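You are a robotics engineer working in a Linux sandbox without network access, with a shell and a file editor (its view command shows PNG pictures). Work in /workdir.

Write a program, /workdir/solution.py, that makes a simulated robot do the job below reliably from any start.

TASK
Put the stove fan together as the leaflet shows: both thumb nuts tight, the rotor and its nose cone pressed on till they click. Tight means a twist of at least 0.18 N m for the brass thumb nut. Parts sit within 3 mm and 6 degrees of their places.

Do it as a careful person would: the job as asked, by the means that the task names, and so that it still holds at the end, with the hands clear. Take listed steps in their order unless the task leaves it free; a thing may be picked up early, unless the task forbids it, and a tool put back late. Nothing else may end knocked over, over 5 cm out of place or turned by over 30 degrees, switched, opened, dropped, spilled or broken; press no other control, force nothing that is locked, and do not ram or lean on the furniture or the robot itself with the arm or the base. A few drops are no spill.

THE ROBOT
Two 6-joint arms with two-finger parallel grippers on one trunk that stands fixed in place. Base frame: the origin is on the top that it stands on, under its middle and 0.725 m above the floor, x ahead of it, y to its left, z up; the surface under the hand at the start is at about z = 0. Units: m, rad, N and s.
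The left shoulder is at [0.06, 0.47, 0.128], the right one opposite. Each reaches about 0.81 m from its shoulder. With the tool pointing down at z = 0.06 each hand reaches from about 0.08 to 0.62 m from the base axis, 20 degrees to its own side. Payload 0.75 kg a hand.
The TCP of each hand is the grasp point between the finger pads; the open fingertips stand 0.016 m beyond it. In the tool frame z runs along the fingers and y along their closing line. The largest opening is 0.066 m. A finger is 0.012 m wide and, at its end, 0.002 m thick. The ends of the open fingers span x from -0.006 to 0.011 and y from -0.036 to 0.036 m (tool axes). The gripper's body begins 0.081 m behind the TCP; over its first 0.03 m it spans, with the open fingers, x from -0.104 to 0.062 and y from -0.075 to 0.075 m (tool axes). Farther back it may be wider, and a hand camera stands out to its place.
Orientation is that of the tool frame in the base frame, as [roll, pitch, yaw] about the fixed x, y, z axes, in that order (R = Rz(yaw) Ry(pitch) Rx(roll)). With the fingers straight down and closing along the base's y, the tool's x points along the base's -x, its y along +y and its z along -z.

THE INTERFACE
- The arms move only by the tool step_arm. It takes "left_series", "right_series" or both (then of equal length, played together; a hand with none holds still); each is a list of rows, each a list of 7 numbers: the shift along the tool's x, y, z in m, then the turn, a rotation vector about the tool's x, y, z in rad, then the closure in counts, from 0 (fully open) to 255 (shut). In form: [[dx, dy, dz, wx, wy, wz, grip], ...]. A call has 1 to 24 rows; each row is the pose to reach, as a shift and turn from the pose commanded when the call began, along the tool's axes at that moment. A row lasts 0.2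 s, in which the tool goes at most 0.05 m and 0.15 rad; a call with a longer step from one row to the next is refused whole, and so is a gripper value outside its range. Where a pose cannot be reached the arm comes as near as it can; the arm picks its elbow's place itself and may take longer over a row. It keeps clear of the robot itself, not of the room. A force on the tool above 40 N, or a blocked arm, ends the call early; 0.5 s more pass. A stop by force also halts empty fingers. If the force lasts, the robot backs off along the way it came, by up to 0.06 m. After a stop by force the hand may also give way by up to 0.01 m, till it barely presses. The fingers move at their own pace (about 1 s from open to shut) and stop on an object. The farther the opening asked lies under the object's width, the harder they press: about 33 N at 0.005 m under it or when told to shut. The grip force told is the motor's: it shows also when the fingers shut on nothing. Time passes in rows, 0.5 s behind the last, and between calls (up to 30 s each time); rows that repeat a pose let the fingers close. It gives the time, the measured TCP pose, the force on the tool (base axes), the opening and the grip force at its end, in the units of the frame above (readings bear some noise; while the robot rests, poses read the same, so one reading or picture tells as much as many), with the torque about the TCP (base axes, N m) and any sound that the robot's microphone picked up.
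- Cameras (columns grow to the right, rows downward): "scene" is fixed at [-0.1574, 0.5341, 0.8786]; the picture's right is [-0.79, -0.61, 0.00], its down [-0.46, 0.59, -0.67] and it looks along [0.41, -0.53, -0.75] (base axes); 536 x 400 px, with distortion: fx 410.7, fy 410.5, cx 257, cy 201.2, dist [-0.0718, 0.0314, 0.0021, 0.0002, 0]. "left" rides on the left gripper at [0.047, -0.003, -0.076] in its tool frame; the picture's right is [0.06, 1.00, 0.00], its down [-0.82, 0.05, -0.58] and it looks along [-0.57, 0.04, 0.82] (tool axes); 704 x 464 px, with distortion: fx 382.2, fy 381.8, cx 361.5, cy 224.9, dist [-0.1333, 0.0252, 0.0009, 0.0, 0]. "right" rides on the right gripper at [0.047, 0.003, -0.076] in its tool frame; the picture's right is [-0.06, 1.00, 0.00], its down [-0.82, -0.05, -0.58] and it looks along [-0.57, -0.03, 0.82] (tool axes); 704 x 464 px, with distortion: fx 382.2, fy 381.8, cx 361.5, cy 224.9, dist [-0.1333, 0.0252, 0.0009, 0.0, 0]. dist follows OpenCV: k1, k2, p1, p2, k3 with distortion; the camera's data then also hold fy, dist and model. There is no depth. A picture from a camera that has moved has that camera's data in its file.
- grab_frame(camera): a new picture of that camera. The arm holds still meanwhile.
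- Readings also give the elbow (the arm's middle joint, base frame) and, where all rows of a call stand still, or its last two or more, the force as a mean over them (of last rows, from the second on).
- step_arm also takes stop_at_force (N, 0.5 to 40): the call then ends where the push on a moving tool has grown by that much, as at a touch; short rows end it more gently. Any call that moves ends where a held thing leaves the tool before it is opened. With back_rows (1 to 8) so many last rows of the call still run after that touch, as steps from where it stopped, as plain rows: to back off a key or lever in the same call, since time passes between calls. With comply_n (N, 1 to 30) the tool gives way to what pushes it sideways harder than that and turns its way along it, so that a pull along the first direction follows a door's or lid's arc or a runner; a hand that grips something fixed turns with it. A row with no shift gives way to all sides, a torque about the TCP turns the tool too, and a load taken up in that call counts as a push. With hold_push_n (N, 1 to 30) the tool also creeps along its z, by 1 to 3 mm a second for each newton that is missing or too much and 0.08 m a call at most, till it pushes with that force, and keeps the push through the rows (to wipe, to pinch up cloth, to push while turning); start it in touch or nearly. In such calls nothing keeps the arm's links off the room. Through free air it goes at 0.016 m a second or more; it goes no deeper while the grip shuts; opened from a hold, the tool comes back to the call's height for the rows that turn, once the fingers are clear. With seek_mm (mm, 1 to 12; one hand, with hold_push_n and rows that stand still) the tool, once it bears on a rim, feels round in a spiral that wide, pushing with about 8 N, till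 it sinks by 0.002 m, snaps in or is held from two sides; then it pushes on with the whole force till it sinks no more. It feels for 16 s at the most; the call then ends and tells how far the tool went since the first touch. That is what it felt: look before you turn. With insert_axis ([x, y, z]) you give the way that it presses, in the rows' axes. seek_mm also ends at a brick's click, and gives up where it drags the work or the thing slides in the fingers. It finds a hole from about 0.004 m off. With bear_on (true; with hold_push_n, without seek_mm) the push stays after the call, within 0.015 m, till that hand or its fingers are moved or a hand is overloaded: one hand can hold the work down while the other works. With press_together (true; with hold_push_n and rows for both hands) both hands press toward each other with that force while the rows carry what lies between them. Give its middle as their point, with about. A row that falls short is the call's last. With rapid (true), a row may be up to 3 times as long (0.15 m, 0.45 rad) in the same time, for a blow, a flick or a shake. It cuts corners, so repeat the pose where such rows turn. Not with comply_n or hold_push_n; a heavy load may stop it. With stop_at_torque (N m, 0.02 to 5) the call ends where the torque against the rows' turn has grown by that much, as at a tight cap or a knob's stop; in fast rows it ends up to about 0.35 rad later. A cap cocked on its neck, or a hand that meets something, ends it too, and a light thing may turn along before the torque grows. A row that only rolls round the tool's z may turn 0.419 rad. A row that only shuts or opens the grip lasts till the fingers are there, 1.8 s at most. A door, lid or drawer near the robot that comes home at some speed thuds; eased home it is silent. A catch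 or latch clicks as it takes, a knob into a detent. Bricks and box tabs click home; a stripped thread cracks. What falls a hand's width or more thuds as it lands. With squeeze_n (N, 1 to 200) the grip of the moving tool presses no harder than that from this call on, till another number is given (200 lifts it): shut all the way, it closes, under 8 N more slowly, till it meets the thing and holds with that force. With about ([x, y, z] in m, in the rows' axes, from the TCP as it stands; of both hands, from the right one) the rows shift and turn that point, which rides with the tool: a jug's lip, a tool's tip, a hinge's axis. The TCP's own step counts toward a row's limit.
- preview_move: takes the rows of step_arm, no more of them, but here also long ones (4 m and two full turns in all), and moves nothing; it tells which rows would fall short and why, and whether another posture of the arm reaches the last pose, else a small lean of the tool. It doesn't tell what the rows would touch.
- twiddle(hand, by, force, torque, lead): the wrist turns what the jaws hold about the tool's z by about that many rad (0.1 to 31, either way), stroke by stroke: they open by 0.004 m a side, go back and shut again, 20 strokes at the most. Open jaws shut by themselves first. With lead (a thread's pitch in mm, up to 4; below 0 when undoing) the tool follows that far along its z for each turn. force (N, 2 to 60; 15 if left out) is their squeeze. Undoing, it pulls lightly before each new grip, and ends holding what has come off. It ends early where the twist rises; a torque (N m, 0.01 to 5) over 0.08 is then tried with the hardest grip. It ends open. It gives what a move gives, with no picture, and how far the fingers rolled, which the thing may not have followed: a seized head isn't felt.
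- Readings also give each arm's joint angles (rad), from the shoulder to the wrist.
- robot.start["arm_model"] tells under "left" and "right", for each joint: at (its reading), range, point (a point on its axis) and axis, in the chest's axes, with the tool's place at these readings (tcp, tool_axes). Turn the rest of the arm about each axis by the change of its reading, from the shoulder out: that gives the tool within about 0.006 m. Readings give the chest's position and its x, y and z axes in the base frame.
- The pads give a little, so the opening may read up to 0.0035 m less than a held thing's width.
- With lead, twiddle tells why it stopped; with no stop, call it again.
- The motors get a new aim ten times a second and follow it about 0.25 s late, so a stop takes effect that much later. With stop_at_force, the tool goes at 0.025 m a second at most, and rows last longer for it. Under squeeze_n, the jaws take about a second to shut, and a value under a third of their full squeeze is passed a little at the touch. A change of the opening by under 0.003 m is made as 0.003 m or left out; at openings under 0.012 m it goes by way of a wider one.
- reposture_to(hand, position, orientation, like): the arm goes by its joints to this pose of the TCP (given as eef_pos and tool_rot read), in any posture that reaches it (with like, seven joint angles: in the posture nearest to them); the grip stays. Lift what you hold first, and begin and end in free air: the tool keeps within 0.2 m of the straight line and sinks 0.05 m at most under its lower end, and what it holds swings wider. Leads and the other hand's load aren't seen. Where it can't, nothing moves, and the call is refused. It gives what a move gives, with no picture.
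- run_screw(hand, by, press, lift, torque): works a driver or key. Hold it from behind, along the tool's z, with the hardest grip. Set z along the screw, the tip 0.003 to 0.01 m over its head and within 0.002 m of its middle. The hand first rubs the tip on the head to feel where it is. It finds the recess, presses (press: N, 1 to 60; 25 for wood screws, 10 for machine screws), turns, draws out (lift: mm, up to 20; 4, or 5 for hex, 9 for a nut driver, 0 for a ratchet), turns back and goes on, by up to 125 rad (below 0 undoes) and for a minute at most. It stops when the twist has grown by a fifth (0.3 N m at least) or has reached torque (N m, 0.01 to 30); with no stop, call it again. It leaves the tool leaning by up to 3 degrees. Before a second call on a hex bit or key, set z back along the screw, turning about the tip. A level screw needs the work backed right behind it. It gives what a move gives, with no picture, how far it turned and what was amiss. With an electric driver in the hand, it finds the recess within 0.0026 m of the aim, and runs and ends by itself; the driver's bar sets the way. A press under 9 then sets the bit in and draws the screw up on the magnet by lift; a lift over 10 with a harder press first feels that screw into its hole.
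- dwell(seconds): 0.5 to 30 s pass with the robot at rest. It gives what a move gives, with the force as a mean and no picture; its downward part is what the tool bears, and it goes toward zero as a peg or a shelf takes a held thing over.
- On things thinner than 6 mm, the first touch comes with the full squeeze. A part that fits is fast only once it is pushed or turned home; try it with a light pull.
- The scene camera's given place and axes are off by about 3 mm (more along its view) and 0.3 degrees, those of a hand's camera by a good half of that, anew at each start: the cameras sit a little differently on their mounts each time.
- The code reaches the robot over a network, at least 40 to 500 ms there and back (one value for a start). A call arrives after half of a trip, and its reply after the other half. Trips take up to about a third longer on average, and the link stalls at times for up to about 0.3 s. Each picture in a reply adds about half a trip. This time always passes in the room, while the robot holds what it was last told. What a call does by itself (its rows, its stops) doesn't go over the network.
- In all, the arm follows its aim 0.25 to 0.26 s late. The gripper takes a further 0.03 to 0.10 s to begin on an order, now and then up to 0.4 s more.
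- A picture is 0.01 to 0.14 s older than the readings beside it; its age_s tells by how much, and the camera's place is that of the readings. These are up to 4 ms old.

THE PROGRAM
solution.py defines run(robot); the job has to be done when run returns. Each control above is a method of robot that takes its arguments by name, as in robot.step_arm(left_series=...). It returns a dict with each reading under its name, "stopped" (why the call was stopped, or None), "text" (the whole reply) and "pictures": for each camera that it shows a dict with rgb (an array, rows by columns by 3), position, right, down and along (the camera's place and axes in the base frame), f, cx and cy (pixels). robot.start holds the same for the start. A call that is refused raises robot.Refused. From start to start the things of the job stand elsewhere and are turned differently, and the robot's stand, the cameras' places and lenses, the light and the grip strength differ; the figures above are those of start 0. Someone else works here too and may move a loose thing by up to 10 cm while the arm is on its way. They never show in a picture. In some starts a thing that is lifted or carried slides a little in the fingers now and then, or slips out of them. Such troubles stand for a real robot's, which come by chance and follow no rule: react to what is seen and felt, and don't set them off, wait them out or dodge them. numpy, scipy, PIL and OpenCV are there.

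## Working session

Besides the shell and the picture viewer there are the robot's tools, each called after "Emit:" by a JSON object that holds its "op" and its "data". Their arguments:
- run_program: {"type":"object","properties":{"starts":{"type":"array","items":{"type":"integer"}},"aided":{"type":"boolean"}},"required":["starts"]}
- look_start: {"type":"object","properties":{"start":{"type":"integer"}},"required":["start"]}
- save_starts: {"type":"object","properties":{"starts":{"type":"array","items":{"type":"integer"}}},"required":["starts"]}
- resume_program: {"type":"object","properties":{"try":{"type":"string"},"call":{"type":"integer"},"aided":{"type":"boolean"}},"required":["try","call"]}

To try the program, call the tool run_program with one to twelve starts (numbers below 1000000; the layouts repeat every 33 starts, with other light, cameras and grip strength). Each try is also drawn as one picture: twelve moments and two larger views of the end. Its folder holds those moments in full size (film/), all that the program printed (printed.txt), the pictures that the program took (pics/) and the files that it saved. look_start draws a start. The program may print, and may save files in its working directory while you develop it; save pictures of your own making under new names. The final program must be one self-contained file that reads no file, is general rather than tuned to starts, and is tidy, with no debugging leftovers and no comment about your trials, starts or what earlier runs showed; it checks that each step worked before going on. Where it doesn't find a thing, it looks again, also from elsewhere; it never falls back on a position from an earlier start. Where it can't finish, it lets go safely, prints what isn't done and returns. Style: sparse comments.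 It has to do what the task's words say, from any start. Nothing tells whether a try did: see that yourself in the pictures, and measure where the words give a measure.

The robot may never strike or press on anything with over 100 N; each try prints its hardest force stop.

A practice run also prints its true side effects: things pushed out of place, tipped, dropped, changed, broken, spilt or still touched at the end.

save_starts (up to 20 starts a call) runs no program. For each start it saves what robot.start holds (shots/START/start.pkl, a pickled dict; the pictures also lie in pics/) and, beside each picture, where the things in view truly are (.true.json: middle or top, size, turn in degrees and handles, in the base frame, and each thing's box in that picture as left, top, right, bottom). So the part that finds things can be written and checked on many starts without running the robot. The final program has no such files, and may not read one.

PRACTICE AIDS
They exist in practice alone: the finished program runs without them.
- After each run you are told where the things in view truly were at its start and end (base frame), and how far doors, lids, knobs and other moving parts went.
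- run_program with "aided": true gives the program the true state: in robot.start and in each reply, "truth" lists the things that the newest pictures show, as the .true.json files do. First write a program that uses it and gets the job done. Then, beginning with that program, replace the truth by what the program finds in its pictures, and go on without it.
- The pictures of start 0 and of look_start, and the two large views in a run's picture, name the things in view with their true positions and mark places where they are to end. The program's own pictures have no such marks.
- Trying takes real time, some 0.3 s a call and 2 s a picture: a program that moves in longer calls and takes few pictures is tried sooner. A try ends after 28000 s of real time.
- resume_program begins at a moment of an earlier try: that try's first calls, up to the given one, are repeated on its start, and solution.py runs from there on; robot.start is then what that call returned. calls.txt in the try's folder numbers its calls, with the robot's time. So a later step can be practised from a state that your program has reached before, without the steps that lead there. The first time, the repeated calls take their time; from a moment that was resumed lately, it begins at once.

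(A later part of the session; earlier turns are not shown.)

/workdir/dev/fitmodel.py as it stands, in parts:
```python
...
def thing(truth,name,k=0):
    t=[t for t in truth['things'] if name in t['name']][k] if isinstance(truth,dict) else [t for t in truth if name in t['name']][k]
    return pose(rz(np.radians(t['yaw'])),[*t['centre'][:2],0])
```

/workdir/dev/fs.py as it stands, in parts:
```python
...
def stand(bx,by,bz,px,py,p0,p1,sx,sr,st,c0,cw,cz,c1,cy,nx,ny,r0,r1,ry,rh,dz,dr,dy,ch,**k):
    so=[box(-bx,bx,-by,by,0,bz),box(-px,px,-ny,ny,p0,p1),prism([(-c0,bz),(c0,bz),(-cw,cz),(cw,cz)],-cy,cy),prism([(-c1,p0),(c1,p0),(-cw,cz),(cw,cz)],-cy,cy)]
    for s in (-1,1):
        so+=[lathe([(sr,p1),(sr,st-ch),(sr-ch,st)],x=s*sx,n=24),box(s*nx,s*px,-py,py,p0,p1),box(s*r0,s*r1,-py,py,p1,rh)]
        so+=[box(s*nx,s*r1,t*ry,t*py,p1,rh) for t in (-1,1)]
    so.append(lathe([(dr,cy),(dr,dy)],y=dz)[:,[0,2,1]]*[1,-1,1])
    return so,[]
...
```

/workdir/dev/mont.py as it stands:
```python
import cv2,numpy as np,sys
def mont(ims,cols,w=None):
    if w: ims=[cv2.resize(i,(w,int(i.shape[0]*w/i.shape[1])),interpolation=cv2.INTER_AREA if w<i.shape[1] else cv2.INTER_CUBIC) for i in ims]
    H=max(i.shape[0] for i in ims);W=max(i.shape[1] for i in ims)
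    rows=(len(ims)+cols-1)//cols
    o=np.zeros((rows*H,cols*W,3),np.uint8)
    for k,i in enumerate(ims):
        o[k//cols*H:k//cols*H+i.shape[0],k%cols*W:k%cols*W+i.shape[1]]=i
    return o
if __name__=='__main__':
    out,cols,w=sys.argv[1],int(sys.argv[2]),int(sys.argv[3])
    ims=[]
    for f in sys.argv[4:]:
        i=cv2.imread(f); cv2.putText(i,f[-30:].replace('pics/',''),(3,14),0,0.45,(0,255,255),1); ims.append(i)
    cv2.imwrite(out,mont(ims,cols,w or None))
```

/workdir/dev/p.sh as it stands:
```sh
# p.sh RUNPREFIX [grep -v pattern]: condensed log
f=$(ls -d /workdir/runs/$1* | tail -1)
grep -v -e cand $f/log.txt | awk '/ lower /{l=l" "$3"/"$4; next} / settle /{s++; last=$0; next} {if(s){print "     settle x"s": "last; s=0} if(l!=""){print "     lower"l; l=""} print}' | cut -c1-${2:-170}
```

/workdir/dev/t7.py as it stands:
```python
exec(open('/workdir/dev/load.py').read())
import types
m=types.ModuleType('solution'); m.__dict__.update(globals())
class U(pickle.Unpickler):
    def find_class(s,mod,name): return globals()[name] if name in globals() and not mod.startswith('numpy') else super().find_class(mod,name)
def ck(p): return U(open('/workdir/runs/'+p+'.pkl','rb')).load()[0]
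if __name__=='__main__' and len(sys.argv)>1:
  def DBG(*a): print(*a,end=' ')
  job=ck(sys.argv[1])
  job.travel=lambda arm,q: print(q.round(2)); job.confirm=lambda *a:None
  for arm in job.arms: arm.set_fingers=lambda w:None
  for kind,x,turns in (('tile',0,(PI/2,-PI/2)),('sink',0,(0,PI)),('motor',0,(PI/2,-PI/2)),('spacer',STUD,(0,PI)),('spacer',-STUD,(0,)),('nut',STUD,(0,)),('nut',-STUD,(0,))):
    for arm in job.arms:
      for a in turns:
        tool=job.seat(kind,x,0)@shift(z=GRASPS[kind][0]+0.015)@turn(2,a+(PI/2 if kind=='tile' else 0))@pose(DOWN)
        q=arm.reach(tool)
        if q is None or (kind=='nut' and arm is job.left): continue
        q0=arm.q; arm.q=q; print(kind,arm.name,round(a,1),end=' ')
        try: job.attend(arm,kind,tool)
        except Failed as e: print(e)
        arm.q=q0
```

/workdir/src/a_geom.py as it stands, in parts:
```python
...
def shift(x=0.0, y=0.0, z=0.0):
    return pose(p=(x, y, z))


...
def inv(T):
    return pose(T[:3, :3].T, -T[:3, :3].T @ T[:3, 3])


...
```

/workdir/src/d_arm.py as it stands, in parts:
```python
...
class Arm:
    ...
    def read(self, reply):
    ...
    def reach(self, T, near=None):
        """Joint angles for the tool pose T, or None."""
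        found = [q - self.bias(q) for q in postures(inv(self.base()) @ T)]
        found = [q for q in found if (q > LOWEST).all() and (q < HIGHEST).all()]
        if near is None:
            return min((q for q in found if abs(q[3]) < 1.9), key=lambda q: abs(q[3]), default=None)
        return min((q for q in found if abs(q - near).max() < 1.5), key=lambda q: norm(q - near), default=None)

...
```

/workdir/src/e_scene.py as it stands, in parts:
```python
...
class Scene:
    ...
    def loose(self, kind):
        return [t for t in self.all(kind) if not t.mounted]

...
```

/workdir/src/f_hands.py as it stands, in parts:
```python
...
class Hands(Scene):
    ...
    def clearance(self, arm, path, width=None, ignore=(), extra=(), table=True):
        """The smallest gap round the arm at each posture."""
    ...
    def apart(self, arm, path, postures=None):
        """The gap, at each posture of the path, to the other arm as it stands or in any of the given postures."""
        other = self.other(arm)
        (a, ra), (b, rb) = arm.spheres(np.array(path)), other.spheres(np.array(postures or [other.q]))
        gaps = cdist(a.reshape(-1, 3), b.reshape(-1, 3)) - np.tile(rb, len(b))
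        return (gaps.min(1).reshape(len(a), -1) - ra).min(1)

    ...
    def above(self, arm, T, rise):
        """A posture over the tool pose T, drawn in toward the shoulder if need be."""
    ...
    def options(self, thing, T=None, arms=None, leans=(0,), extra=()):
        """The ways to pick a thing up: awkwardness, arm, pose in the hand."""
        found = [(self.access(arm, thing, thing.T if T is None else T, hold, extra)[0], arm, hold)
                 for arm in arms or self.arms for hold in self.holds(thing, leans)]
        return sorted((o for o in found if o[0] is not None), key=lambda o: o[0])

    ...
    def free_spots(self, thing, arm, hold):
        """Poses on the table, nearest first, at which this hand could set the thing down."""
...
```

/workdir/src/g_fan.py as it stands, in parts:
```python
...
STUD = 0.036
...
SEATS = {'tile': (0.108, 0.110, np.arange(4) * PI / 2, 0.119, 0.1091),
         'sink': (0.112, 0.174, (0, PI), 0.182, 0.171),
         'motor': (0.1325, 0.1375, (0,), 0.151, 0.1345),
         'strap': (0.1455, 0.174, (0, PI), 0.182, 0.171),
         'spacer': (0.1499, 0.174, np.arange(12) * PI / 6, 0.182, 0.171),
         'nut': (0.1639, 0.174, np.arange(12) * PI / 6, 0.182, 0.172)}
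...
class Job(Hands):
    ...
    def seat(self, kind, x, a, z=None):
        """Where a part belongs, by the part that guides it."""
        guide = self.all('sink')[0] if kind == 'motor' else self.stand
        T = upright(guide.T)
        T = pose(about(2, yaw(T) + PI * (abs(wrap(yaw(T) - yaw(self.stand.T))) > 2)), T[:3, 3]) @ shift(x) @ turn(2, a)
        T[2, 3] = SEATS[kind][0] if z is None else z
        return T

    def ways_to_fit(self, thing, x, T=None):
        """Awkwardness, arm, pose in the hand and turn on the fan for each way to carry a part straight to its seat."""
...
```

```bash
cd /workdir/dev; for s in 1 2 3 5; do echo "--- $s"; grep -E ' in | seated | result |witness|refind|Trouble|   at ' ../runs/026_start$s/log.txt | cut -c1-120 | head -48; done | awk '{$1=$1};1' | grep -v witness | head -130
```

```text
--- 1
102 in tile [-0. 0.1 -1.6 -1. -4. -1.5]
102 seated tile [-0. 0.1 -0.5 -1. -4. -1.5]
109 result tile [-0.2 0.2 0.2 -9.2 -7.1 -3.4]
136 refind 0.0 0.0
140 refind 0.0 0.0
141 in sink [-1. 0.3 -6.2 18.8 0.7 2.1]
144 seated sink [-0.5 -0.8 0.5 7. 2.8 0.7]
151 result sink [-0.6 -0.6 1. 1.9 -4.4 3.8]
Trouble while fitting the motor: no free way for the left arm
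at route:1184 < travel:1191 < set_down:1365 < shift_aside:1421 < bring:1521 < fit_part:1564 Failed
257 in motor [ -0.6 0.9 -1.9 -13.7 4.8 1.6]
257 seated motor [ -0.6 0.9 0.1 -13.7 4.8 1.6]
264 result motor [-0.1 0.5 -0. -2.5 -4.3 12.1]
302 in strap [-0.1 -0.9 -4.9 14.5 5.4 1.1]
305 seated strap [ 0.6 -1.2 0.6 7.2 0.7 -1.5]
312 result strap [ -0.1 -0.8 0.2 -36.4 -13.1 -1.4]
378 in spacer [-0.1 0.1 -5.2 11.7 10.6 -0.8]
382 seated spacer [ 0.3 -0.4 -1.1 6.2 8.2 1.2]
389 result spacer [ -0.2 -0.4 0.2 -12.8 -15.8 -0.6]
428 in spacer [ 0. 0.4 -7.8 -24.7 -10.2 -7.3]
437 seated spacer [ 0.8 1. -2.5 -13.8 -6.2 -0.8]
444 result spacer [ 0.3 0.1 -0.4 7.3 -9.5 0.7]
Trouble while running a thumb nut down: no way to move the nut
at shift_aside:1422 < bring:1521 < run_down:1633 < work:1823 Failed
Trouble while running a thumb nut down: no way to move the nut
at shift_aside:1422 < bring:1521 < run_down:1633 < work:1823 Failed
Trouble while running a thumb nut down: no way to move the nut
at shift_aside:1422 < bring:1521 < run_down:1633 < work:1823 Failed
--- 2
111 in tile [ 0.8 0.7 0.8 -0.5 -0.4 2.1]
140 in tile [-0.4 0.2 -1.4 -1.2 -1.9 1.7]
140 seated tile [-0.4 0.2 -0.3 -1.2 -1.9 1.7]
147 result tile [-0.5 0.2 -0. -4.2 -6.3 -0.4]
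176 refind 0.0 0.0
181 refind 0.0 0.0
182 in sink [ 0.1 -0.2 -7.3 -20.1 8.5 1.6]
185 seated sink [-0.4 -0.5 1.2 -7.4 -4. 2.1]
192 result sink [ 0.8 -0.2 0.9 1.5 0.3 3.4]
235 in motor [ 0.3 -0.6 -2. -19.6 -0.7 4.9]
235 seated motor [ 0.3 -0.6 -0. -19.6 -0.7 4.9]
242 result motor [ 0.5 -1. 0.4 -14.7 -3. 5.8]
278 in strap [ 0.5 1.3 -6.1 7.2 0.6 4.8]
282 seated strap [-0.1 -0.7 0.7 10.4 -0. -1.4]
289 result strap [ 0.4 -0.5 0.2 -31.6 -1.1 2.1]
325 in spacer [-1.7 0.2 -5.6 18.1 11.8 -2.1]
329 seated spacer [-0.6 -0.4 2.2 3.5 2.9 -3.5]
336 result spacer [-0.3 0.2 0.2 -8.6 0.1 0.5]
377 in spacer [ -0.1 0.6 -7.5 -19.8 5. -8.4]
381 seated spacer [ 0.4 0.4 -1.1 -11.4 2.9 1.2]
388 result spacer [ 0.5 0.2 0.1 -2.1 2.3 -0.5]
423 in nut [-0.7 -0.4 -2.1 -6.3 7.7 -3.9]
529 in nut [-0.1 0.3 -2.6 12.7 -1.5 -6.6]
852 refind 424.2 424.2
855 refind 478.0 478.0
950 refind 454.5 454.5
Trouble while pressing the cone on: the cone does not click
at press_on:1773 < work:1823 Failed
982 refind 73.4 176.1
983 refind 194.7 194.7
Trouble while pressing the cone on: the stand is not where it was
at confirm:1226 < watch:1588 < press_on:1752 < work:1823 Lost
Trouble while finding the stand: the stand is nowhere to be seen
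at survey:1402 < work:1823 Failed
Trouble while finding the stand: the stand is nowhere to be seen
at survey:1402 < work:1823 Failed
Trouble while finding the stand: the stand is nowhere to be seen
--- 3
146 in tile [ 0.4 -0.2 -1.7 1.1 2.1 -0.7]
146 seated tile [ 0.4 -0.2 -0.6 1.1 2.1 -0.7]
153 result tile [ 1.7 -0.1 0.6 4.3 -17.5 -0.6]
181 refind 0.0 0.0
190 refind 0.0 0.0
191 in sink [ 1.2 -0.7 4.4 2.8 26.9 4.1]
193 refind 0.0 0.0
200 refind 0.0 0.0
201 in sink [ 0.4 1. -4.7 -13.3 -3.3 -1.5]
204 seated sink [-0.1 -0.4 3.3 0.2 0.5 1.9]
211 result sink [ 0.5 1.1 1.9 53.7 3. -1.6]
250 in motor [ 0.3 -0.5 5.3 -15.4 -4.5 10.2]
264 in motor [-0.5 0.1 -0.1 11.2 -0. -1. ]
264 seated motor [-0.5 0.1 1.9 11.2 -0. -1. ]
271 result motor [ 0.3 0.3 1.2 -31. -16.6 -4.9]
307 in strap [-0.2 -0.4 -3.9 22.6 1.4 -0.5]
310 seated strap [-0.6 -0.7 1.6 4.2 2. 2. ]
317 result strap [ -0.7 -0.3 0.3 24.3 -2.5 -12.1]
355 in spacer [ -0.8 0.3 -7. -16.5 1.4 7. ]
358 seated spacer [ 0.2 1.1 0.8 -8.5 1. -0.9]
365 result spacer [ -0.6 -0.2 0.9 -21.1 -6.3 1.2]
392 refind 421.8 650.6
394 refind 452.9 646.9
403 in spacer [-0.5 -1. -4.4 11.1 -5.8 -4.5]
407 seated spacer [ 0.4 -0.6 1.4 7.4 -3.5 -2.3]
414 result spacer [ -0.1 -0.2 1.1 -16.5 -3. 0.2]
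448 in nut [ -0.9 -0.6 -2.3 -12.3 0.1 3.6]
562 in nut [ -0.5 -1. -2.2 -12.3 2.3 6.2]
716 refind 330.5 757.0
757 refind 494.4 714.4
Trouble while tightening a thumb nut: there is no place to watch the fan from
Trouble while tightening a thumb nut: there is no place to watch the fan from
Trouble while tightening a thumb nut: there is no place to watch the fan from
--- 5
110 in tile [-1.1 -0.1 1.1 0.6 1.8 0.6]
127 in tile [-0.3 0.6 0.4 2.3 2.2 2.7]
142 in tile [-1.2 0.5 0.5 1.8 -0.9 0.1]
153 in tile [ 0.2 -0.2 -1.5 2. -5.1 -2.9]
153 seated tile [ 0.2 -0.2 -0.4 2. -5.1 -2.9]
160 result tile [ 0.2 -0.3 0.2 -3.7 -4.6 -1.3]
191 refind 0.0 0.0
200 refind 0.0 0.0
201 in sink [ -0.4 0.1 -5.1 -11.1 -1.4 -9.2]
204 seated sink [ 0.5 0. 1.7 -3.9 3. -2.9]
211 result sink [-0.6 0.2 1.2 3. 2.4 -3.7]
273 in motor [ -0.1 -0.4 -2. -24. 1.5 8.1]
273 seated motor [ -0.1 -0.4 0. -24. 1.5 8.1]
280 result motor [ 1. -0.5 0.3 -4.8 -29.5 4.9]
314 in strap [ 1. -0.6 -6.2 -11.7 4. 0.7]
317 seated strap [ 0.5 -1.1 0.7 7.2 1.8 1.4]
324 result strap [ 0.2 -0.5 -0.2 19.7 -11.3 0.3]
Trouble while fitting the spacer: the spacer slipped out of the fingers
at finish:614 < jump:604 < travel:1195 < bring:1526 < fit_part:1564 < work:1823 Lost
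425 in spacer [-0.4 -0.5 -4. 11.2 1.3 5.4]
428 seated spacer [ 1. -0.1 0.8 6. -2.4 1. ]
435 result spacer [ 0.5 -0.2 0.3 -7.7 13. -0.2]
471 in spacer [-0.3 0.2 -5. 24.3 8.8 -2.3]
474 seated spacer [ 0.5 0. -0.5 -1. 8.5 1.4]
481 result spacer [ 0. -0.4 0.3 9.7 0.1 0.3]
527 in nut [-0.2 0.1 -2.2 -2.8 -2.4 -0.8]
643 in nut [ -0.1 -0.6 -2.6 -23.2 5.9 -0.5]
Trouble while pressing the cone on: row 1 steps farther than a row can; nothing moved
```

```bash
cd /workdir/dev; sh p.sh 026_start2 140 | awk '/pressing the rotor on/{p=1} /finding the stand/{p=0} p' | grep -v -e ' lower' | awk '{$1=$1};1' | sed 's/rest 0...//; s/nut 0...//g; s/spacer 0...//g' | cut -c1-135 | head -120
```

```text
===== pressing the rotor on call 805
809 look right stand 0.72 tile 0.82 sink 0.71 motor 0.69 strap 0.65   
811 look right stand 0.70 tile 0.83 sink 0.66 motor 0.66 strap 0.68   
816 look right rotor 0.77
818 look right rotor 0.75
settle x1: 820 settle [-0.5 -0.3 -0. -0.6 2.8 2.7] [ -0.6 -21.8 -0.1 1.3 2.8 -4.1] 7.9
822 grip rotor 22.8 [ 0.2 0.3 0.8 -0.8 5.1 4.5]
823 hold rotor 0.72 [-1.7 -0.1 -0.9 -1.7 -6.7 5.1] w 22.8
826 REFUSED reposture_to it found no way there; nothing moved
828 REFUSED reposture_to it found no way there; nothing moved
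830 hold rotor 0.75 [ 0. 0. -0. 0.6 -0.4 0.4] w 22.8
832 look left stand 0.77 tile 0.97 sink 0.80 motor 0.90 strap 0.87    
834 look left stand 0.77 tile 0.88 sink 0.76 motor 0.88 strap 0.76    
836 look left stand 0.75 tile 0.77 sink 0.70 motor 0.92 strap 0.75    
838 hold rotor 0.74 [ 0. 0. 0.1 1. -0.4 0.8] w 22.8
838 look right stand 0.72 motor 0.70 strap 0.68 
840 hold rotor 0.76 [ 0.1 0. 0.1 -0.2 -0.7 -0.5] w 22.8
840 look right stand 0.69 motor 0.71 strap 0.71 
842 hold rotor 0.75 [ 0.1 -0. 0.1 -0.7 -0.6 -1. ] w 22.8
842 look right stand 0.71 strap 0.73 
844 hold rotor 0.73 [ 0.1 -0. 0.1 -0.5 -0.8 -0.7] w 22.8
844 look right stand 0.69 strap 0.69 
settle x7: 850 settle [-0.2 -0.3 -0.8 0. -3.1 0.7] [-2.5 -3.4 1.9 -5.8 2.2 3.6] 0.8
850 gap rotor [-0.3 0. 16.7]
852 refind 424.2 424.2
852 look left stand 0.42 tile 0.83 sink 0.43 motor 0.48 strap 0.29   
853 hold rotor 0.74 [ 0. 0.1 0.1 1. -0.7 1. ] w 22.8
853 look right stand 0.60 strap 0.51 
853 rock 3.0 [-1.1 5.1 0.4]
853 gap rotor [ 1.7 2. 14.4]
855 refind 478.0 478.0
855 look left stand 0.48 tile 0.85 sink 0.37 motor 0.80 strap 0.67   
856 hold rotor 0.73 [ 0. 0. 0.1 0.5 -0.9 1.5] w 22.8
856 look right stand 0.55 strap 0.58 
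856 rock 5.5 [-2.6 1.5 -0.5]
856 gap rotor [ 1.1 3.7 10.5]
858 squeeze 2 [-0.6 1.4 -2.1] [ 0.1 -3.4 -1. ] [-0.4 0.5 -0.2 -1.5 -2.3 -3.8] [-1.3 0.7 -0.5] 22.8
859 squeeze 4 [-0.2 2.1 -1.5] [ 0.1 -4.9 -1.9] [-0.7 0.2 0.2 -1.8 -1.2 -2. ] [-2.1 -0.1 -0.1] 22.8
860 squeeze 6 [-0.3 1.8 -1.7] [ 0. -5.4 -2. ] [-1.1 0.1 0.5 -2.8 -2.5 -1.6] [-2.3 -1.2 0.1] 22.8
861 squeeze 8 [-0.5 1.9 -1.9] [ 0.2 -4.9 -1. ] [-1.1 -0.1 0.5 -2.2 -2.5 -1.8] [-2.3 -1.2 0.1] 22.8
862 squeeze 10 [-0.7 2. -0.2] [-0.6 -5.6 -0.6] [-1.1 -0.5 0.7 -1.5 -1.8 -1.3] [-2.7 -2.7 1.6] 22.8
863 squeeze 12 [-1.5 1.7 -0.8] [-0.3 -6. -1.4] [-1.4 -1.1 1.5 -0.8 -1. -0. ] [-4.4 -3. 1.8] 22.8
864 squeeze 14 [-0.8 3. -1.7] [-0.2 -6.1 -3.2] [-1.3 -1.7 2.7 -0.1 -1.1 -0.6] [-4.3 -3.1 1.5] 22.8
865 squeeze 16 [-1.3 9.8 -2.6] [ -2.4 -13.5 -0.9] [-1.3 -1.8 3.1 4. -5.4 -5.6] [-4.2 -3.2 1.4] 22.8
866 squeeze 18 [-1.5 12.6 -1.5] [ -1.3 -14.7 -0.6] [-1.3 -2.2 3.3 4.6 -5. -5.2] [-4.1 -3.4 1.5] 22.8
867 squeeze 20 [-0.6 13.2 -4.2] [ -0.7 -17.6 -2.1] [-0.9 -2.1 3.6 2.7 -1.3 -5.6] [-3.5 -3.3 1.4] 22.8
868 squeeze 22 [-0.2 18.6 -3.6] [ -0.9 -22.7 -1.7] [-0.7 -2.1 3.8 1.7 0.8 -3.9] [-3.4 -3.3 1.3] 22.8
869 squeeze 24 [-0. 18.4 -3.5] [ -1.2 -22.5 -1.6] [-0.7 -2.1 3.8 1.7 0.8 -3.9] [-3.4 -3.3 1.3] 22.8
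[870] heard: snap
870 squeeze 26 [-0.5 20.1 -2.3] [ -1.5 -23.5 -1.7] [-1.5 -2.5 4.5 3.8 -4. -8.5] [-4.3 -3.7 1.6] 22.8
872 look left stand 0.70 tile 0.82 sink 0.66 motor 0.61 strap 0.76   
873 hold rotor 0.75 [ 0. -0.3 -0.4 -29.4 -7.6 12.6] w 22.8
873 look right stand 0.68 strap 0.65  
873 gap rotor [-0.4 2.9 -0.7]
873 clicked True -0.7
878 look right stand 0.68 rotor 0.79 tile 0.52 sink 0.77 strap 0.74   
878 pressed [-0.9 -0.3 -1.1]
===== pressing the cone on call 878
881 look right stand 0.76 rotor 0.81 tile 0.59 sink 0.80 strap 0.70  
883 look right stand 0.75 rotor 0.79 tile 0.56 sink 0.74 strap 0.77   
887 look right cone 0.75
889 look right cone 0.79
settle x1: 891 settle [-0.3 0.5 -0. -1.1 2.3 -1.9] [ 2.9 -41.5 -1.6 0.4 2.1 4.6] 7.2
893 grip cone 20.7 [ 0.8 -0.3 0.6 0.1 4.8 1. ]
894 hold cone 0.79 [-0.8 -0. -0.4 -0.2 0.3 -0.1] w 20.7
897 REFUSED reposture_to it found no way there; nothing moved
900 hold cone 0.86 [ 0.3 0.1 -0.3 -0.3 -9.9 -0.1] w 20.7
902 look left stand 0.79 rotor 0.65 tile 0.96 sink 0.79 motor 0.80 strap 0.85    
904 look left stand 0.74 rotor 0.62 tile 0.79 sink 0.76 motor 0.74 strap 0.77    
906 look left stand 0.72 tile 0.82 sink 0.68 motor 0.78 strap 0.76    
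908 hold cone 0.87 [ 0.1 0.1 -0.2 -0.2 -2.7 -0.1] w 20.7
908 look right stand 0.74 rotor 0.82 tile 0.66 sink 0.75 strap 0.67  
910 hold cone 0.96 [ 0.2 0. -0.4 0.1 2.5 0. ] w 20.7
910 look right stand 0.73 rotor 0.80 strap 0.71   
912 hold cone 0.96 [ 0.1 0. -0.3 -0.2 3.9 0. ] w 20.7
912 look right stand 0.71 rotor 0.76 strap 0.68   
914 hold cone 0.94 [ 0.1 0. -0.3 0. 4.7 0.1] w 20.7
914 look right stand 0.72 rotor 0.77 strap 0.68   
settle x14: 927 settle [-0. -0. -0.2 1.3 2. 0.7] [-0. 1.8 0.9 1.6 -4.5 -1.3] 0.2
927 gap cone [-0. -0. 9.1]
929 look left stand 0.55 tile 0.84 sink 0.57 motor 0.71 strap 0.79   
930 hold cone 0.95 [ 0.1 -0. -0.4 0.1 8. 0.1] w 20.7
930 look right stand 0.65 rotor 0.66 strap 0.68   
930 rock 3.0 [-0.4 5.8 1.5]
930 gap cone [0.3 0.8 4.4]
[931] heard: snap
932 look left stand 0.70 tile 0.87 sink 0.64 motor 0.89 strap 0.71    
933 hold cone 0.97 [ 0.2 0. -0.4 0.1 5. -0. ] w 20.7
933 look right stand 0.63 rotor 0.63 strap 0.63  
933 rock 5.5 [-0.7 5.9 2.4]
933 gap cone [0.7 0.6 2.3]
935 squeeze 2 [-1.5 8.4 -0.3] [ 0.6 -5.5 -1.3] [ 0.2 -0.2 -0.4 -3.4 -0.4 -1.9] [-0.8 0.8 -0.6] 20.7
936 squeeze 4 [-1.2 6.8 -0.5] [-0.5 -3.7 0.3] [ 0.3 -0.4 -0.5 -1.4 -0.5 -2.7] [-0.8 0.8 -0.5] 20.7
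937 squeeze 6 [-0.6 9.1 -0.8] [ 0.6 -6.6 -0.9] [ 0.3 -0.4 -0.5 -1.4 -0.5 -2.7] [-0.7 0.7 -0.5] 20.7
938 squeeze 8 [-1.2 15.4 -0.5] [ 0.4 -10.5 -0.7] [ 0.3 -0.4 -0.5 -1.4 -0.5 -2.7] [-0.6 0.7 -0.5] 20.7
939 squeeze 10 [-1. 15.3 -0.4] [ -0.5 -12.7 -0.5] [ 0.4 -0.3 -0.5 -1.6 -0.4 -2.7] [-0.5 0.7 -0.5] 20.7
940 squeeze 12 [-0.6 18.8 -0.6] [ -0.3 -17.1 0.3] [ 0.5 -0.4 -0.4 -2.3 1.1 -1.4] [-0.5 0.6 -0.4] 20.7
941 squeeze 14 [-0.9 18.2 -0. ] [ -0.4 -17.5 -0. ] [ 0.4 -0.5 -0.4 -1.8 0.5 -1.8] [-0.5 0.6 -0.5] 20.7
942 squeeze 16 [-1.3 20.8 -1.1] [ -1.3 -17.8 0.2] [ 0.3 -0.5 -0.4 -1.8 0.2 -1.7] [-0.5 0.6 -0.5] 20.7
943 squeeze 18 [-0.8 20.9 -1.8] [ -1.3 -19.5 0.4] [ 0.3 -0.5 -0.4 -1.8 0.2 -1.7] [-0.5 0.6 -0.4] 20.7
944 squeeze 20 [ 0.6 22.9 -1.9] [ -0.7 -20.7 1.4] [ 0.8 -1.4 -0.1 1.2 3.5 -6. ] [-0.9 0.3 -0.4] 20.7
945 squeeze 22 [-0. 23.8 -1.9] [ -0.9 -22.9 0.9] [ 0.9 -1.5 -0.1 1.3 3.7 -6.1] [-0.8 0.4 -0.5] 20.7
946 squeeze 24 [-0.8 26.5 -1.4] [ -1. -25. 0.9] [ 1. -1.5 -0. 1. 4.7 -5.5] [-0.8 0.2 -0.4] 20.7
947 squeeze 26 [-0.3 28.3 -0.5] [ -0.7 -25.6 -0.6] [ 0.9 -1.6 0.4 -0.8 5.8 -3.8] [-0.8 0.2 -0.4] 20.7
948 squeeze 28 [-0.8 34.2 0.4] [ -0.9 -32. 0.5] [ 0.9 -1.3 0.6 -1.5 5.4 -4.1] [-0.8 0.2 -0.4] 20.7
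950 refind 454.5 454.5
950 look left stand 0.45 rotor 0.88 tile 0.72 sink 0.33 motor 0.52 strap 0.73    
951 hold cone 0.97 [-0.1 0. -1. 0. 6.3 0. ] w 20.7
951 look right stand 0.52 rotor 0.63 strap 0.39  
951 gap cone [ 0. -0.5 -0.9]
951 clicked False -0.9
Trouble while pressing the cone on: the cone does not click
at press_on:1773 < work:1823 Failed
===== getting the hands clear call 951
===== putting the cone back call 956
957 hold cone 0.95 [ 0.3 0. -0.7 -0.3 -6.3 0. ] w 20.7
[958] heard: pop
959 REFUSED reposture_to it found no way there; nothing moved
962 hold cone 0.61 [ -0.3 0.1 1.3 -0.1 -56.2 0. ] w 20.7
976 look right cone 0.87
```

```bash
cd /workdir/dev; sh p.sh 026_start5 140 | awk '/pressing the rotor on/{p=1} p' | grep -v -e ' lower' -e 'look' -e ' hold ' | awk '{$1=$1};1' | cut -c1-135 | head -62
```

```text
===== pressing the rotor on call 911
settle x2: 928 settle [ 0. 1.1 0. 1.4 4.2 -4. ] [ -0.2 -23. -4.4 5.4 3. 0.2] 7.5
930 grip rotor 23.0 [ 0.1 -0.8 -0.7 9.2 -2.1 -2.4]
934 REFUSED reposture_to it found no way there; nothing moved
settle x6: 956 settle [-0.2 0.2 -0.8 -3.3 0.6 -2.6] [ 1.8 -2.3 3.3 4.8 1.5 -4.8] 0.8
956 gap rotor [-0. -0.3 16.7]
959 rock 3.0 [-0.3 4.5 1.9]
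959 gap rotor [ 0.1 0.8 11.8]
962 rock 5.5 [-1.3 6. 1.2]
962 gap rotor [-0.2 0.9 9.6]
964 squeeze 2 [0.5 0.4 0.2] [ 0.2 -0.8 -1.8] [-1.9 1.6 0. -2.1 -2.3 -1.2] [-0.3 -0.2 -0.5] 23.0
965 squeeze 4 [ 0.1 0.7 -0.7] [ 0.2 -2.4 -3. ] [-2.1 1.4 0.2 -4.8 -2.2 0.7] [-2.4 -1.4 -0. ] 23.0
966 squeeze 6 [-1.3 1.7 -0.1] [ 0. -2. -3.1] [-2.3 1.4 0.2 -4.8 -2.5 0.7] [-3.7 -1.5 -0.4] 23.0
967 squeeze 8 [-0.1 1. -0.6] [-1.3 -2.2 -0.7] [-2.5 0.2 0.6 0.5 -5.5 -2.8] [-5.6 -2.7 0.3] 23.0
968 squeeze 10 [-0.3 1.1 -0.6] [-0.7 -3.3 -2.3] [-1.7 -0.5 1.2 4. -4.8 -4.1] [-6.8 -3.4 0.7] 23.0
969 squeeze 12 [-1. 1.8 -0.5] [-0.7 -4.5 -2.7] [-1.3 -0.5 1.4 2.5 -1.9 -2. ] [-8.3 -3.9 0.8] 23.0
970 squeeze 14 [-0.6 4.2 -2.2] [-1.3 -7.1 -2.2] [-1.2 0. 1.7 0.1 -1.5 -1.3] [-8.4 -4.4 0.8] 23.0
971 squeeze 16 [ 0.4 5.8 -0.3] [ -2.7 -11.7 -2.1] [-1.3 -0.2 2.1 0.4 -2.1 -1.6] [-8.3 -4.2 0.6] 23.0
972 squeeze 18 [ 0.8 8.7 -0.1] [ -3.3 -12.5 -0.6] [-1.3 -0.4 2.5 0.6 -2.8 -2.1] [-8.3 -4.3 0.7] 23.1
973 squeeze 20 [ 1.6 10.5 -0.7] [ -3.6 -15. -1.6] [-1.2 -1. 2.9 2.9 -3.4 -3.4] [-8.3 -4.3 0.7] 23.1
974 squeeze 22 [ 1.8 14.1 -0.7] [ -3.8 -16.6 -1.4] [-1.2 -1.4 3.1 3.2 -2.5 -2.6] [-8.3 -4.3 0.6] 23.1
975 squeeze 24 [ 1.9 14.2 -0.2] [ -3.8 -16.9 -2. ] [-1.3 -1.4 3.1 3.4 -2.7 -2.6] [-8.3 -4.3 0.6] 23.1
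976 squeeze 26 [ 2.7 19.5 0.3] [ -4.7 -20. -1.8] [-1.1 -1.6 3.3 4.1 -2.2 -2.8] [-8. -4.2 0.6] 23.1
977 squeeze 28 [ 2.8 19.4 -0.2] [ -5.3 -22.4 -1.3] [-1.5 -1.7 3.8 2.8 -4.4 -3.1] [-8. -4.2 0.6] 23.1
978 squeeze 30 [ 3.6 19.1 -1.9] [ -4.5 -22.9 -1.7] [-1.1 -1.6 4.5 2.1 -4.4 -3.8] [-8. -4.2 0.6] 23.1
[979] heard: snap
979 squeeze 32 [ 3.9 19.6 -0.6] [ -4.8 -23.1 -2.1] [-1.6 -1.7 5. 0.7 -6.5 -3.8] [-9. -4.9 0.4] 23.1
982 gap rotor [-1.2 0.6 -1.7]
982 clicked True -1.7
987 pressed [-0.9 -0.5 -1.1]
===== pressing the cone on call 987
settle x1: 1001 settle [ 0.8 0.6 -0. 2.6 -0.6 0.7] [ 0.1 -16.2 -2.6 3.3 0.1 -2.7] 6.6
1003 grip cone 20.9 [ 0.5 -0.4 -0.4 2.7 2.7 0.5]
1007 REFUSED reposture_to it found no way there; nothing moved
1008 REFUSED step_arm row 1 steps farther than a row can; nothing moved
Trouble while pressing the cone on: row 1 steps farther than a row can; nothing moved
at _answer:54 < call:68 < g:1862 < send:632 < jump:603 < travel:1195 Refused
===== getting the hands clear call 1008
===== putting the cone back call 1010
===== pressing the cone on call 1023
settle x1: 1037 settle [ 0.8 0.4 0. -0.9 -3.2 3.6] [ 1.5 -16.6 -0.9 -1.6 -2.8 -1.2] 6.2
1039 grip cone 20.9 [ 0.7 -0.5 0.3 -0.6 5.2 3.9]
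1043 REFUSED reposture_to it found no way there; nothing moved
1044 REFUSED step_arm row 1 steps farther than a row can; nothing moved
Trouble while pressing the cone on: row 1 steps farther than a row can; nothing moved
at _answer:54 < call:68 < g:1862 < send:632 < jump:603 < travel:1195 Refused
===== getting the hands clear call 1044
===== putting the cone back call 1046
===== pressing the cone on call 1059
settle x2: 1074 settle [-0.9 0.3 -0. 0.5 7.3 1.5] [ 0.4 -16.6 -2.4 1.6 8. -2.1] 6.5
1076 grip cone 20.9 [-1.1 -0.2 0.6 0.6 -6.3 1.4]
1080 REFUSED reposture_to it found no way there; nothing moved
1081 REFUSED step_arm row 1 steps farther than a row can; nothing moved
Trouble while pressing the cone on: row 1 steps farther than a row can; nothing moved
at _answer:54 < call:68 < g:1862 < send:632 < jump:603 < travel:1195 Refused
END ['pressing the cone on']
```

```bash
cd /workdir/dev; sh p.sh 026_start3 140 | awk '/fitting the tile/{p=1} /fitting the sink/{p=0} p' | awk '{$1=$1};1' | cut -c1-135 | tail -22;  awk '$1>=143 && $1<=152 && $2==1 {printf "%d q:",$1; for(i=3;i<=8;i++) printf " %.1f",$i*1000; printf "  excess:"; for(i=15;i<=20;i++) printf " %.1f",$i*1000; printf "  F: %.1f %.1f %.1f\n",$27,$28,$29}' ../runs/026_start3/lag.txt; python3 zoom.py 026_start3 146,152,153 0,0,1408,928 2>&1 | tail -1; cat zoom.py
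```

```text
lower 7.0/0.0 0.8/4.7
108 grip tile 38.9 [ 0.8 -1. 0.8 8.9 -1.3 -2.8]
109 hold tile 0.95 [-0.6 0.4 -0.4 2.7 2.7 0.8] w 38.9
115 hold tile 0.94 [ 0.1 -0.1 0.3 2.7 -8.5 -0.5] w 38.9
115 witness 100.0 300.0 800.0 200.0
118 look right stand 0.79 sink 0.80 motor 0.76
120 hold tile 0.81 [ 0.1 -0.1 0. 2.6 -2.3 -1.5] w 38.9
120 look left stand 0.75 sink 0.73 spacer 0.85
121 look right stand 0.81 sink 0.81 motor 0.78
121 cross 0.70 [-0.3 -0. 0.3]
settle x20: 140 settle [-0.4 0.7 0. -0.7 1.9 -0.2] [ 0.4 -17.9 6.2 -2. -2.8 0.8] 7.3
141 aimed [ 0.3 0.4 7.3 5.6 -18.4 -0.3]
lower 13.2/0.0 4.8/0.5 4.2/8.5 4.2/16.8
145 hold tile 0.66 [-0.2 -0. 0.3 2. -5.6 -2. ] w 38.9
145 look left stand 0.73 sink 0.78 spacer 0.86
146 look right stand 0.81 sink 0.81 motor 0.78
146 cross 0.76 [ 0.3 0. -0.8]
146 in tile [ 0.4 -0.2 -1.7 1.1 2.1 -0.7]
146 seated tile [ 0.4 -0.2 -0.6 1.1 2.1 -0.7]
152 look right stand 0.77 tile 0.68 sink 0.81 motor 0.79
153 look left stand 0.65 tile 0.89 rest 0.82 sink 0.80 motor 0.75 nut 0.94 cone 0.62
153 result tile [ 1.7 -0.1 0.6 4.3 -17.5 -0.6]
143 q: -1291.0 568.6 1076.2 -23.6 1502.5 -1272.0  excess: 0.1 29.0 3.0 -0.8 -2.1 1.5  F: -1.7 6.8 3.5
144 q: -1291.1 568.6 1076.1 -23.7 1502.4 -1272.0  excess: 0.3 37.3 3.1 -0.8 -2.0 1.5  F: 0.0 1.4 9.7
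147 q: -1290.2 568.9 1069.5 -24.1 1505.7 -1272.0  excess: -2.8 1.1 4.6 1.7 -1.4 -1.1  F: 1.3 -4.6 7.0
148 q: -1290.7 568.3 1071.1 -23.5 1503.6 -1272.0  excess: -2.3 1.7 3.1 1.1 0.7 -1.1  F: -1.0 1.1 -1.3
149 q: -1289.9 562.7 1000.1 -23.0 1580.7 -1272.0  excess: -0.2 -8.8 -8.8 -0.5 5.2 -0.2  F: 0.6 -3.1 -0.7
150 q: -1287.6 621.2 639.2 -25.9 1883.2 -1274.0  excess: -0.4 16.3 -13.4 2.5 5.6 0.9  F: -1.7 6.5 -4.0
151 q: -1287.5 621.2 639.2 -25.8 1883.1 -1274.0  excess: -0.5 16.2 -13.4 2.4 5.7 0.9  F: -0.8 2.8 -0.9
import sys,cv2,glob
sys.path.insert(0,'/workdir/dev')
from mont import mont
run=sorted(glob.glob('/workdir/runs/'+sys.argv[1]+'*'))[-1]; ims=[]
x0,y0,x1,y1=map(int,sys.argv[3].split(','))
for a in sys.argv[2].split(','):
    im=cv2.imread(run+'/dbg/%04d.jpg'%int(a))[y0:y1,x0:x1]
    im=cv2.resize(im,None,fx=500/im.shape[1],fy=500/im.shape[1],interpolation=cv2.INTER_CUBIC)
    cv2.putText(im,a,(5,30),0,1,(0,255,255),2); ims.append(im)
cv2.imwrite('/workdir/view/m1.png',mont(ims,3,500))
```

```bash
cd /workdir/dev; export OMP_NUM_THREADS=1 OPENBLAS_NUM_THREADS=1; ls ../runs/026_start1 | grep ck | tr '\n' ' '; sh p.sh 026_start1 140 | awk '/fitting the motor/{p=1} /getting the hands/{p=0} p' | head -14 | cut -c1-120; cat > t8.py <<'E'
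import sys; sys.argv=sys.argv[:1]
exec(open('t7.py').read())
job=ck('026_start1/ck0444')
print(job.stand.T[:3,3]*1e3)
for t in job.loose('nut'):
    print(t.T[:3,3]*1e3,len(job.options(t,None,[job.right])),len(job.options(t,None,[job.left])))
    for cost,arm,hold in job.options(t,None,[job.right])[:1]:
        for a in SEATS['nut'][2][::3]:
            tool=job.seat('nut',STUD,a)@inv(hold); q=arm.reach(shift(z=SEATS['nut'][3]-SEATS['nut'][0]+0.025)@tool); print(q, arm.reach(tool))
job=ck('026_start1/ck0151'); t=job.loose('motor')[0]
for cost,arm,hold in job.options(t):
    tool=job.seat('motor',0,0)@inv(hold); print(arm.name,cost,arm.reach(tool@shift(z=-0.04)),arm.reach(t.T@inv(hold)))
for s in (1,2,3,5):
    import re
    L=open('../runs/026_start%d/log.txt'%s).read()
    n=[len(m.split('\n'))-1 for m in re.findall(r'(?:.* settle .*\n)+',L)]
    print(s,n,sum(n))
E
python3 t8.py
```

```text
ck0000.pkl ck0042.pkl ck0067.pkl ck0109.pkl ck0151.pkl ck0165.pkl ck0167.pkl ck0183.pkl ck0264.pkl ck0312.pkl ck0389.pkl ck0444.pkl ck0448.pkl ck0452.pkl ===== fitting the motor call 151
156 look left motor 0.56 strap 0.77
158 look left motor 0.62 strap 0.78
     settle x1:    160 settle [ 0.6  0.5  0.  -1.7 -1.6 -1.3] [  2.3 -20.2   1.5  -0.1  -2.8   3.8] 6.8
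     lower 6.8/0.0 0.0/0.1
 162 grip motor 27.0 [ 0.2 -0.7  0.  -0.6  2.5  0.5]
163 hold motor 0.76 [-1.6  0.7  3.   1.4 21.7 -4. ] w 27.0
Trouble while fitting the motor: no free way for the left arm
   at route:1184 < travel:1191 < set_down:1365 < shift_aside:1421 < bring:1521 < fit_part:1564 Failed
===== fitting the motor call 183
186 look left motor 0.63 strap 0.81
188 look left motor 0.60 strap 0.81
     settle x1:    190 settle [ 0.7 -0.4  0.  -3.6 -1.3 -0.6] [  1.5 -19.7  -0.3  -2.2  -3.2   3.5] 6.9
     lower 6.9/0.0 -0.0/-0.5
[201.2  22.1  -0. ]
[408.4  67.1  -0. ] 0 11
[ 141.8 -237.6    0. ] 10 0
None [ 1.3  0.6  0.8 -0.1  1.8  0.2]
None [ 1.3  0.6  0.8 -0.1  1.8 -1.3]
None [ 1.3  0.6  0.8 -0.1  1.8 -2.9]
None [ 1.3  0.6  0.8 -0.1  1.8  1.8]
left 1.3165607373709918 [-1.3  0.4  1.1  0.1  1.7 -2.8] [-0.8  0.2  2.   0.1  1.  -0.2]
1 [1, 1, 2, 1, 1, 1, 1, 2, 6, 1, 4, 1, 5, 2, 1, 1, 1] 32
2 [1, 1, 10, 20, 1, 3, 1, 6, 1, 3, 1, 5, 1, 5, 1, 1, 1, 1, 4, 1, 1, 1, 2, 1, 1, 1, 1, 2, 1, 3, 1, 2, 1, 1, 4, 1, 3, 1, 7, 1, 14] 118
3 [1, 1, 1, 20, 1, 6, 4, 1, 6, 5, 1, 4, 1, 2, 1, 5, 1, 1, 1, 1, 1, 1, 1, 1, 1, 6, 1, 1, 5, 1, 1, 1, 1, 4, 1] 91
5 [1, 1, 8, 11, 8, 4, 1, 7, 1, 20, 1, 2, 1, 1, 3, 1, 3, 1, 11, 1, 1, 1, 1, 1, 1, 1, 1, 1, 1, 3, 1, 1, 1, 2, 3, 4, 2, 1, 1, 1, 1, 1, 2, 6, 1, 1, 2] 130
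```

```bash
cd /workdir/dev; export OMP_NUM_THREADS=1 OPENBLAS_NUM_THREADS=1; cat > t8.py <<'E'
import sys; sys.argv=sys.argv[:1]
exec(open('t7.py').read())
job=ck('026_start1/ck0151'); thing=job.loose('motor')[0]
_,arm,hold=job.options(thing)[0]
T=next(T for T in job.free_spots(thing,arm,hold) if job.ways_to_fit(thing,0,T)); print(thing.T[:3,3]*1e3,T[:3,3]*1e3)
job=ck('026_start1/ck0165'); arm=job.left
np.set_printoptions(precision=2)
print(arm.q,arm.tool()[:3,3], job.above(arm,T@inv(arm.hold),0.075), job.above(arm,T@inv(arm.hold),0.02),arm.reach(T@inv(arm.hold)))
g=job.above(arm,T@inv(arm.hold),0.075)
print(job.clearance(arm,[arm.q,g])*1e3,job.apart(arm,[arm.q,g])*1e3, job.clearance(arm,np.linspace(arm.q,g,12))*1e3)
for s in (2,3,5):
    import re
    L=open('../runs/026_start%d/log.txt'%s).read()
    for m in re.findall(r'(?:.* settle .*\n){20}',L)[:1]: print('\n'.join(l.split('settle')[1] for l in m.split('\n')[:12]),'\n')
E
python3 t8.py
```

```text
[327.7 236.5   0. ] [100. -90.   0.]
[-0.76  0.05  1.93  0.07  1.19 -0.2 ] [0.33 0.24 0.1 ] [-1.55  0.82  0.69  0.07  1.64 -0.19] [-1.55  0.82  0.86  0.07  1.46 -0.2 ] [-1.55  0.84  0.9   0.07  1.41 -0.2 ]
[69.79 29.53] [579.7  265.97] [69.79 75.81 80.63 28.78 13.91 -5.24 -9.76 -9.45 -0.75 14.3  13.62 29.53]
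 [-1.1 -0.2  0.  -1.1  1.2  2.5] [ -1.7 -17.5   1.5  -1.4  -1.3  -4. ] 8.0
 [ 0.7 -0.6  0.  -0.  -4.1 -0.4] [ -0.5 -16.2  -3.1   4.    0.1  -0.8] 8.8
 [-0.2  1.7  0.   9.3 -0.6 -0.4] [ -0.7 -16.3  -1.    3.    9.3  -0.8] 8.2
 [ 0.1 -1.2  0.  -4.2 -0.3  0.9] [ -0.1 -15.9  -1.7  -0.8  -3.5  -0.8] 8.2
 [ 0.3  0.2  0.   2.2 -2.5 -0.2] [ -0.6 -15.8  -1.1   3.    1.9  -0.8] 8.0
 [ 0.7  0.7  0.   5.1 -1.8 -0.2] [  0.5 -16.   -2.6   3.1   5.5   0.2] 8.5
 [-0.1  0.9  0.   5.5  4.1  1.5] [  1.3 -16.   -2.6  -2.6   7.4   0.2] 8.5
 [ 0.3 -0.9  0.  -3.1  1.9  1.5] [  1.3 -15.8  -2.5  -2.6  -1.5   0.2] 8.4
 [-0.3  1.3  0.   7.4  4.6  1.4] [  1.2 -15.9  -2.7  -2.7   9.3   0.2] 8.5
 [-0.1 -0.4  0.  -1.   3.5  1.6] [  1.2 -15.8  -2.2  -3.7   0.7   0.2] 8.3
 [0.2 0.6 0.  4.2 1.9 1.8] [  0.9 -16.1  -2.6  -0.8   5.5  -0.8] 8.6
 [-0.4  0.2  0.   2.7  4.6 -2.7] [  0.9 -15.9  -3.1  -3.8   5.    4.2] 8.6 

 [-1.9 -0.3  0.  -1.4  0.  -4. ] [ -3.5 -17.5   3.9  -0.5  -2.9   0.6] 7.7
 [ 0.9  1.   0.   3.5 -6.6  4.8] [ -0.8 -18.1   3.1   7.3   0.2  -6.2] 8.3
 [ 0.9 -0.3  0.  -3.3 -6.6  3.1] [ -0.7 -17.8   3.6   5.4  -6.5  -4.2] 8.0
 [-0.8  0.3  0.  -1.2  1.3 -1.4] [ -0.7 -17.4   4.6  -1.6  -2.7   0.8] 7.5
 [ 0.5 -0.9  0.  -6.5 -5.3 -2. ] [ -0.9 -17.9   4.4   3.3  -9.6   0.8] 7.8
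 [-0.  -1.7  0.  -9.8 -3.1 -1.9] [ -1.1 -17.4   4.3   0.2 -12.    0.8] 7.6
 [-0.   0.8  0.   1.5 -3.  -2. ] [ -0.9 -17.9   4.7   3.3  -1.3   0.8] 7.7
 [-0.5  0.7  0.   0.8 -0.1 -1.6] [ -0.8 -17.9   4.8   0.3  -1.3   0.8] 7.7
 [ 0.1 -1.1  0.  -7.5 -2.6 -1.5] [ -0.7 -17.9   4.3   0.4  -9.7   0.8] 7.9
 [-0.3  0.6  0.   0.5 -1.3 -1.7] [ -0.7 -17.8   4.4   1.3  -1.7   0.8] 7.8
 [ 0.8 -0.5  0.  -6.4 -3.  -0.2] [  0.7 -17.8   5.6   1.1  -9.4   0.8] 7.4
 [-0.   1.   0.   0.5  0.1 -0.3] [  0.5 -17.8   6.1   0.   -2.    0.8] 7.3 

 [-0.7  2.6  0.   1.1  5.2  4.5] [  2.2 -37.2  14.1  -4.8  -3.   -2.2] 13.8
 [  1.9  -1.    0.  -11.4  -2.8   5.8] [  3.3 -35.3   8.1  -0.4 -14.8  -2.3] 14.7
 [ 0.7  1.   0.  -2.4  1.9 -3.6] [  3.1 -34.8   7.5  -2.5  -4.6   6.7] 14.7
 [-0.3  0.5  0.  -2.8  6.9  3.6] [  3.3 -35.3   5.   -7.4  -2.8  -0.3] 15.6
 [-0.2 -1.2  0.  -8.6  4.   2.3] [  1.8 -35.2   4.2  -6.2  -8.8  -0.3] 15.8
 [-0.5 -0.5  0.  -4.1  5.3 -3. ] [  1.6 -35.4   1.6  -6.2  -3.1   4.7] 16.7
 [-0.7  0.4  0.  -0.6  6.3 -2.9] [  1.7 -35.8   2.   -6.2   0.4   4.7] 16.8
 [ 0.9 -0.1  0.  -2.6 -0.6 -2.8] [  1.8 -35.2   1.6  -0.1  -3.2   4.7] 16.6
 [-0.6 -0.3  0.  -5.8  4.8 -3. ] [  1.6 -35.2   5.6  -6.2  -6.3   4.7] 15.4
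 [ 0.2  1.5  0.   2.3  1.  -3.3] [  1.4 -35.3   5.3  -0.3   0.5   4.7] 15.5
 [ 1.3 -0.8  0.  -5.9 -2.5  0.1] [  1.8 -35.3   1.8   0.8  -7.    1.7] 16.6
 [-0.5  1.7  0.   4.9  5.7  0.1] [  1.8 -35.4   2.1  -4.2   5.4   1.7] 16.6 
```

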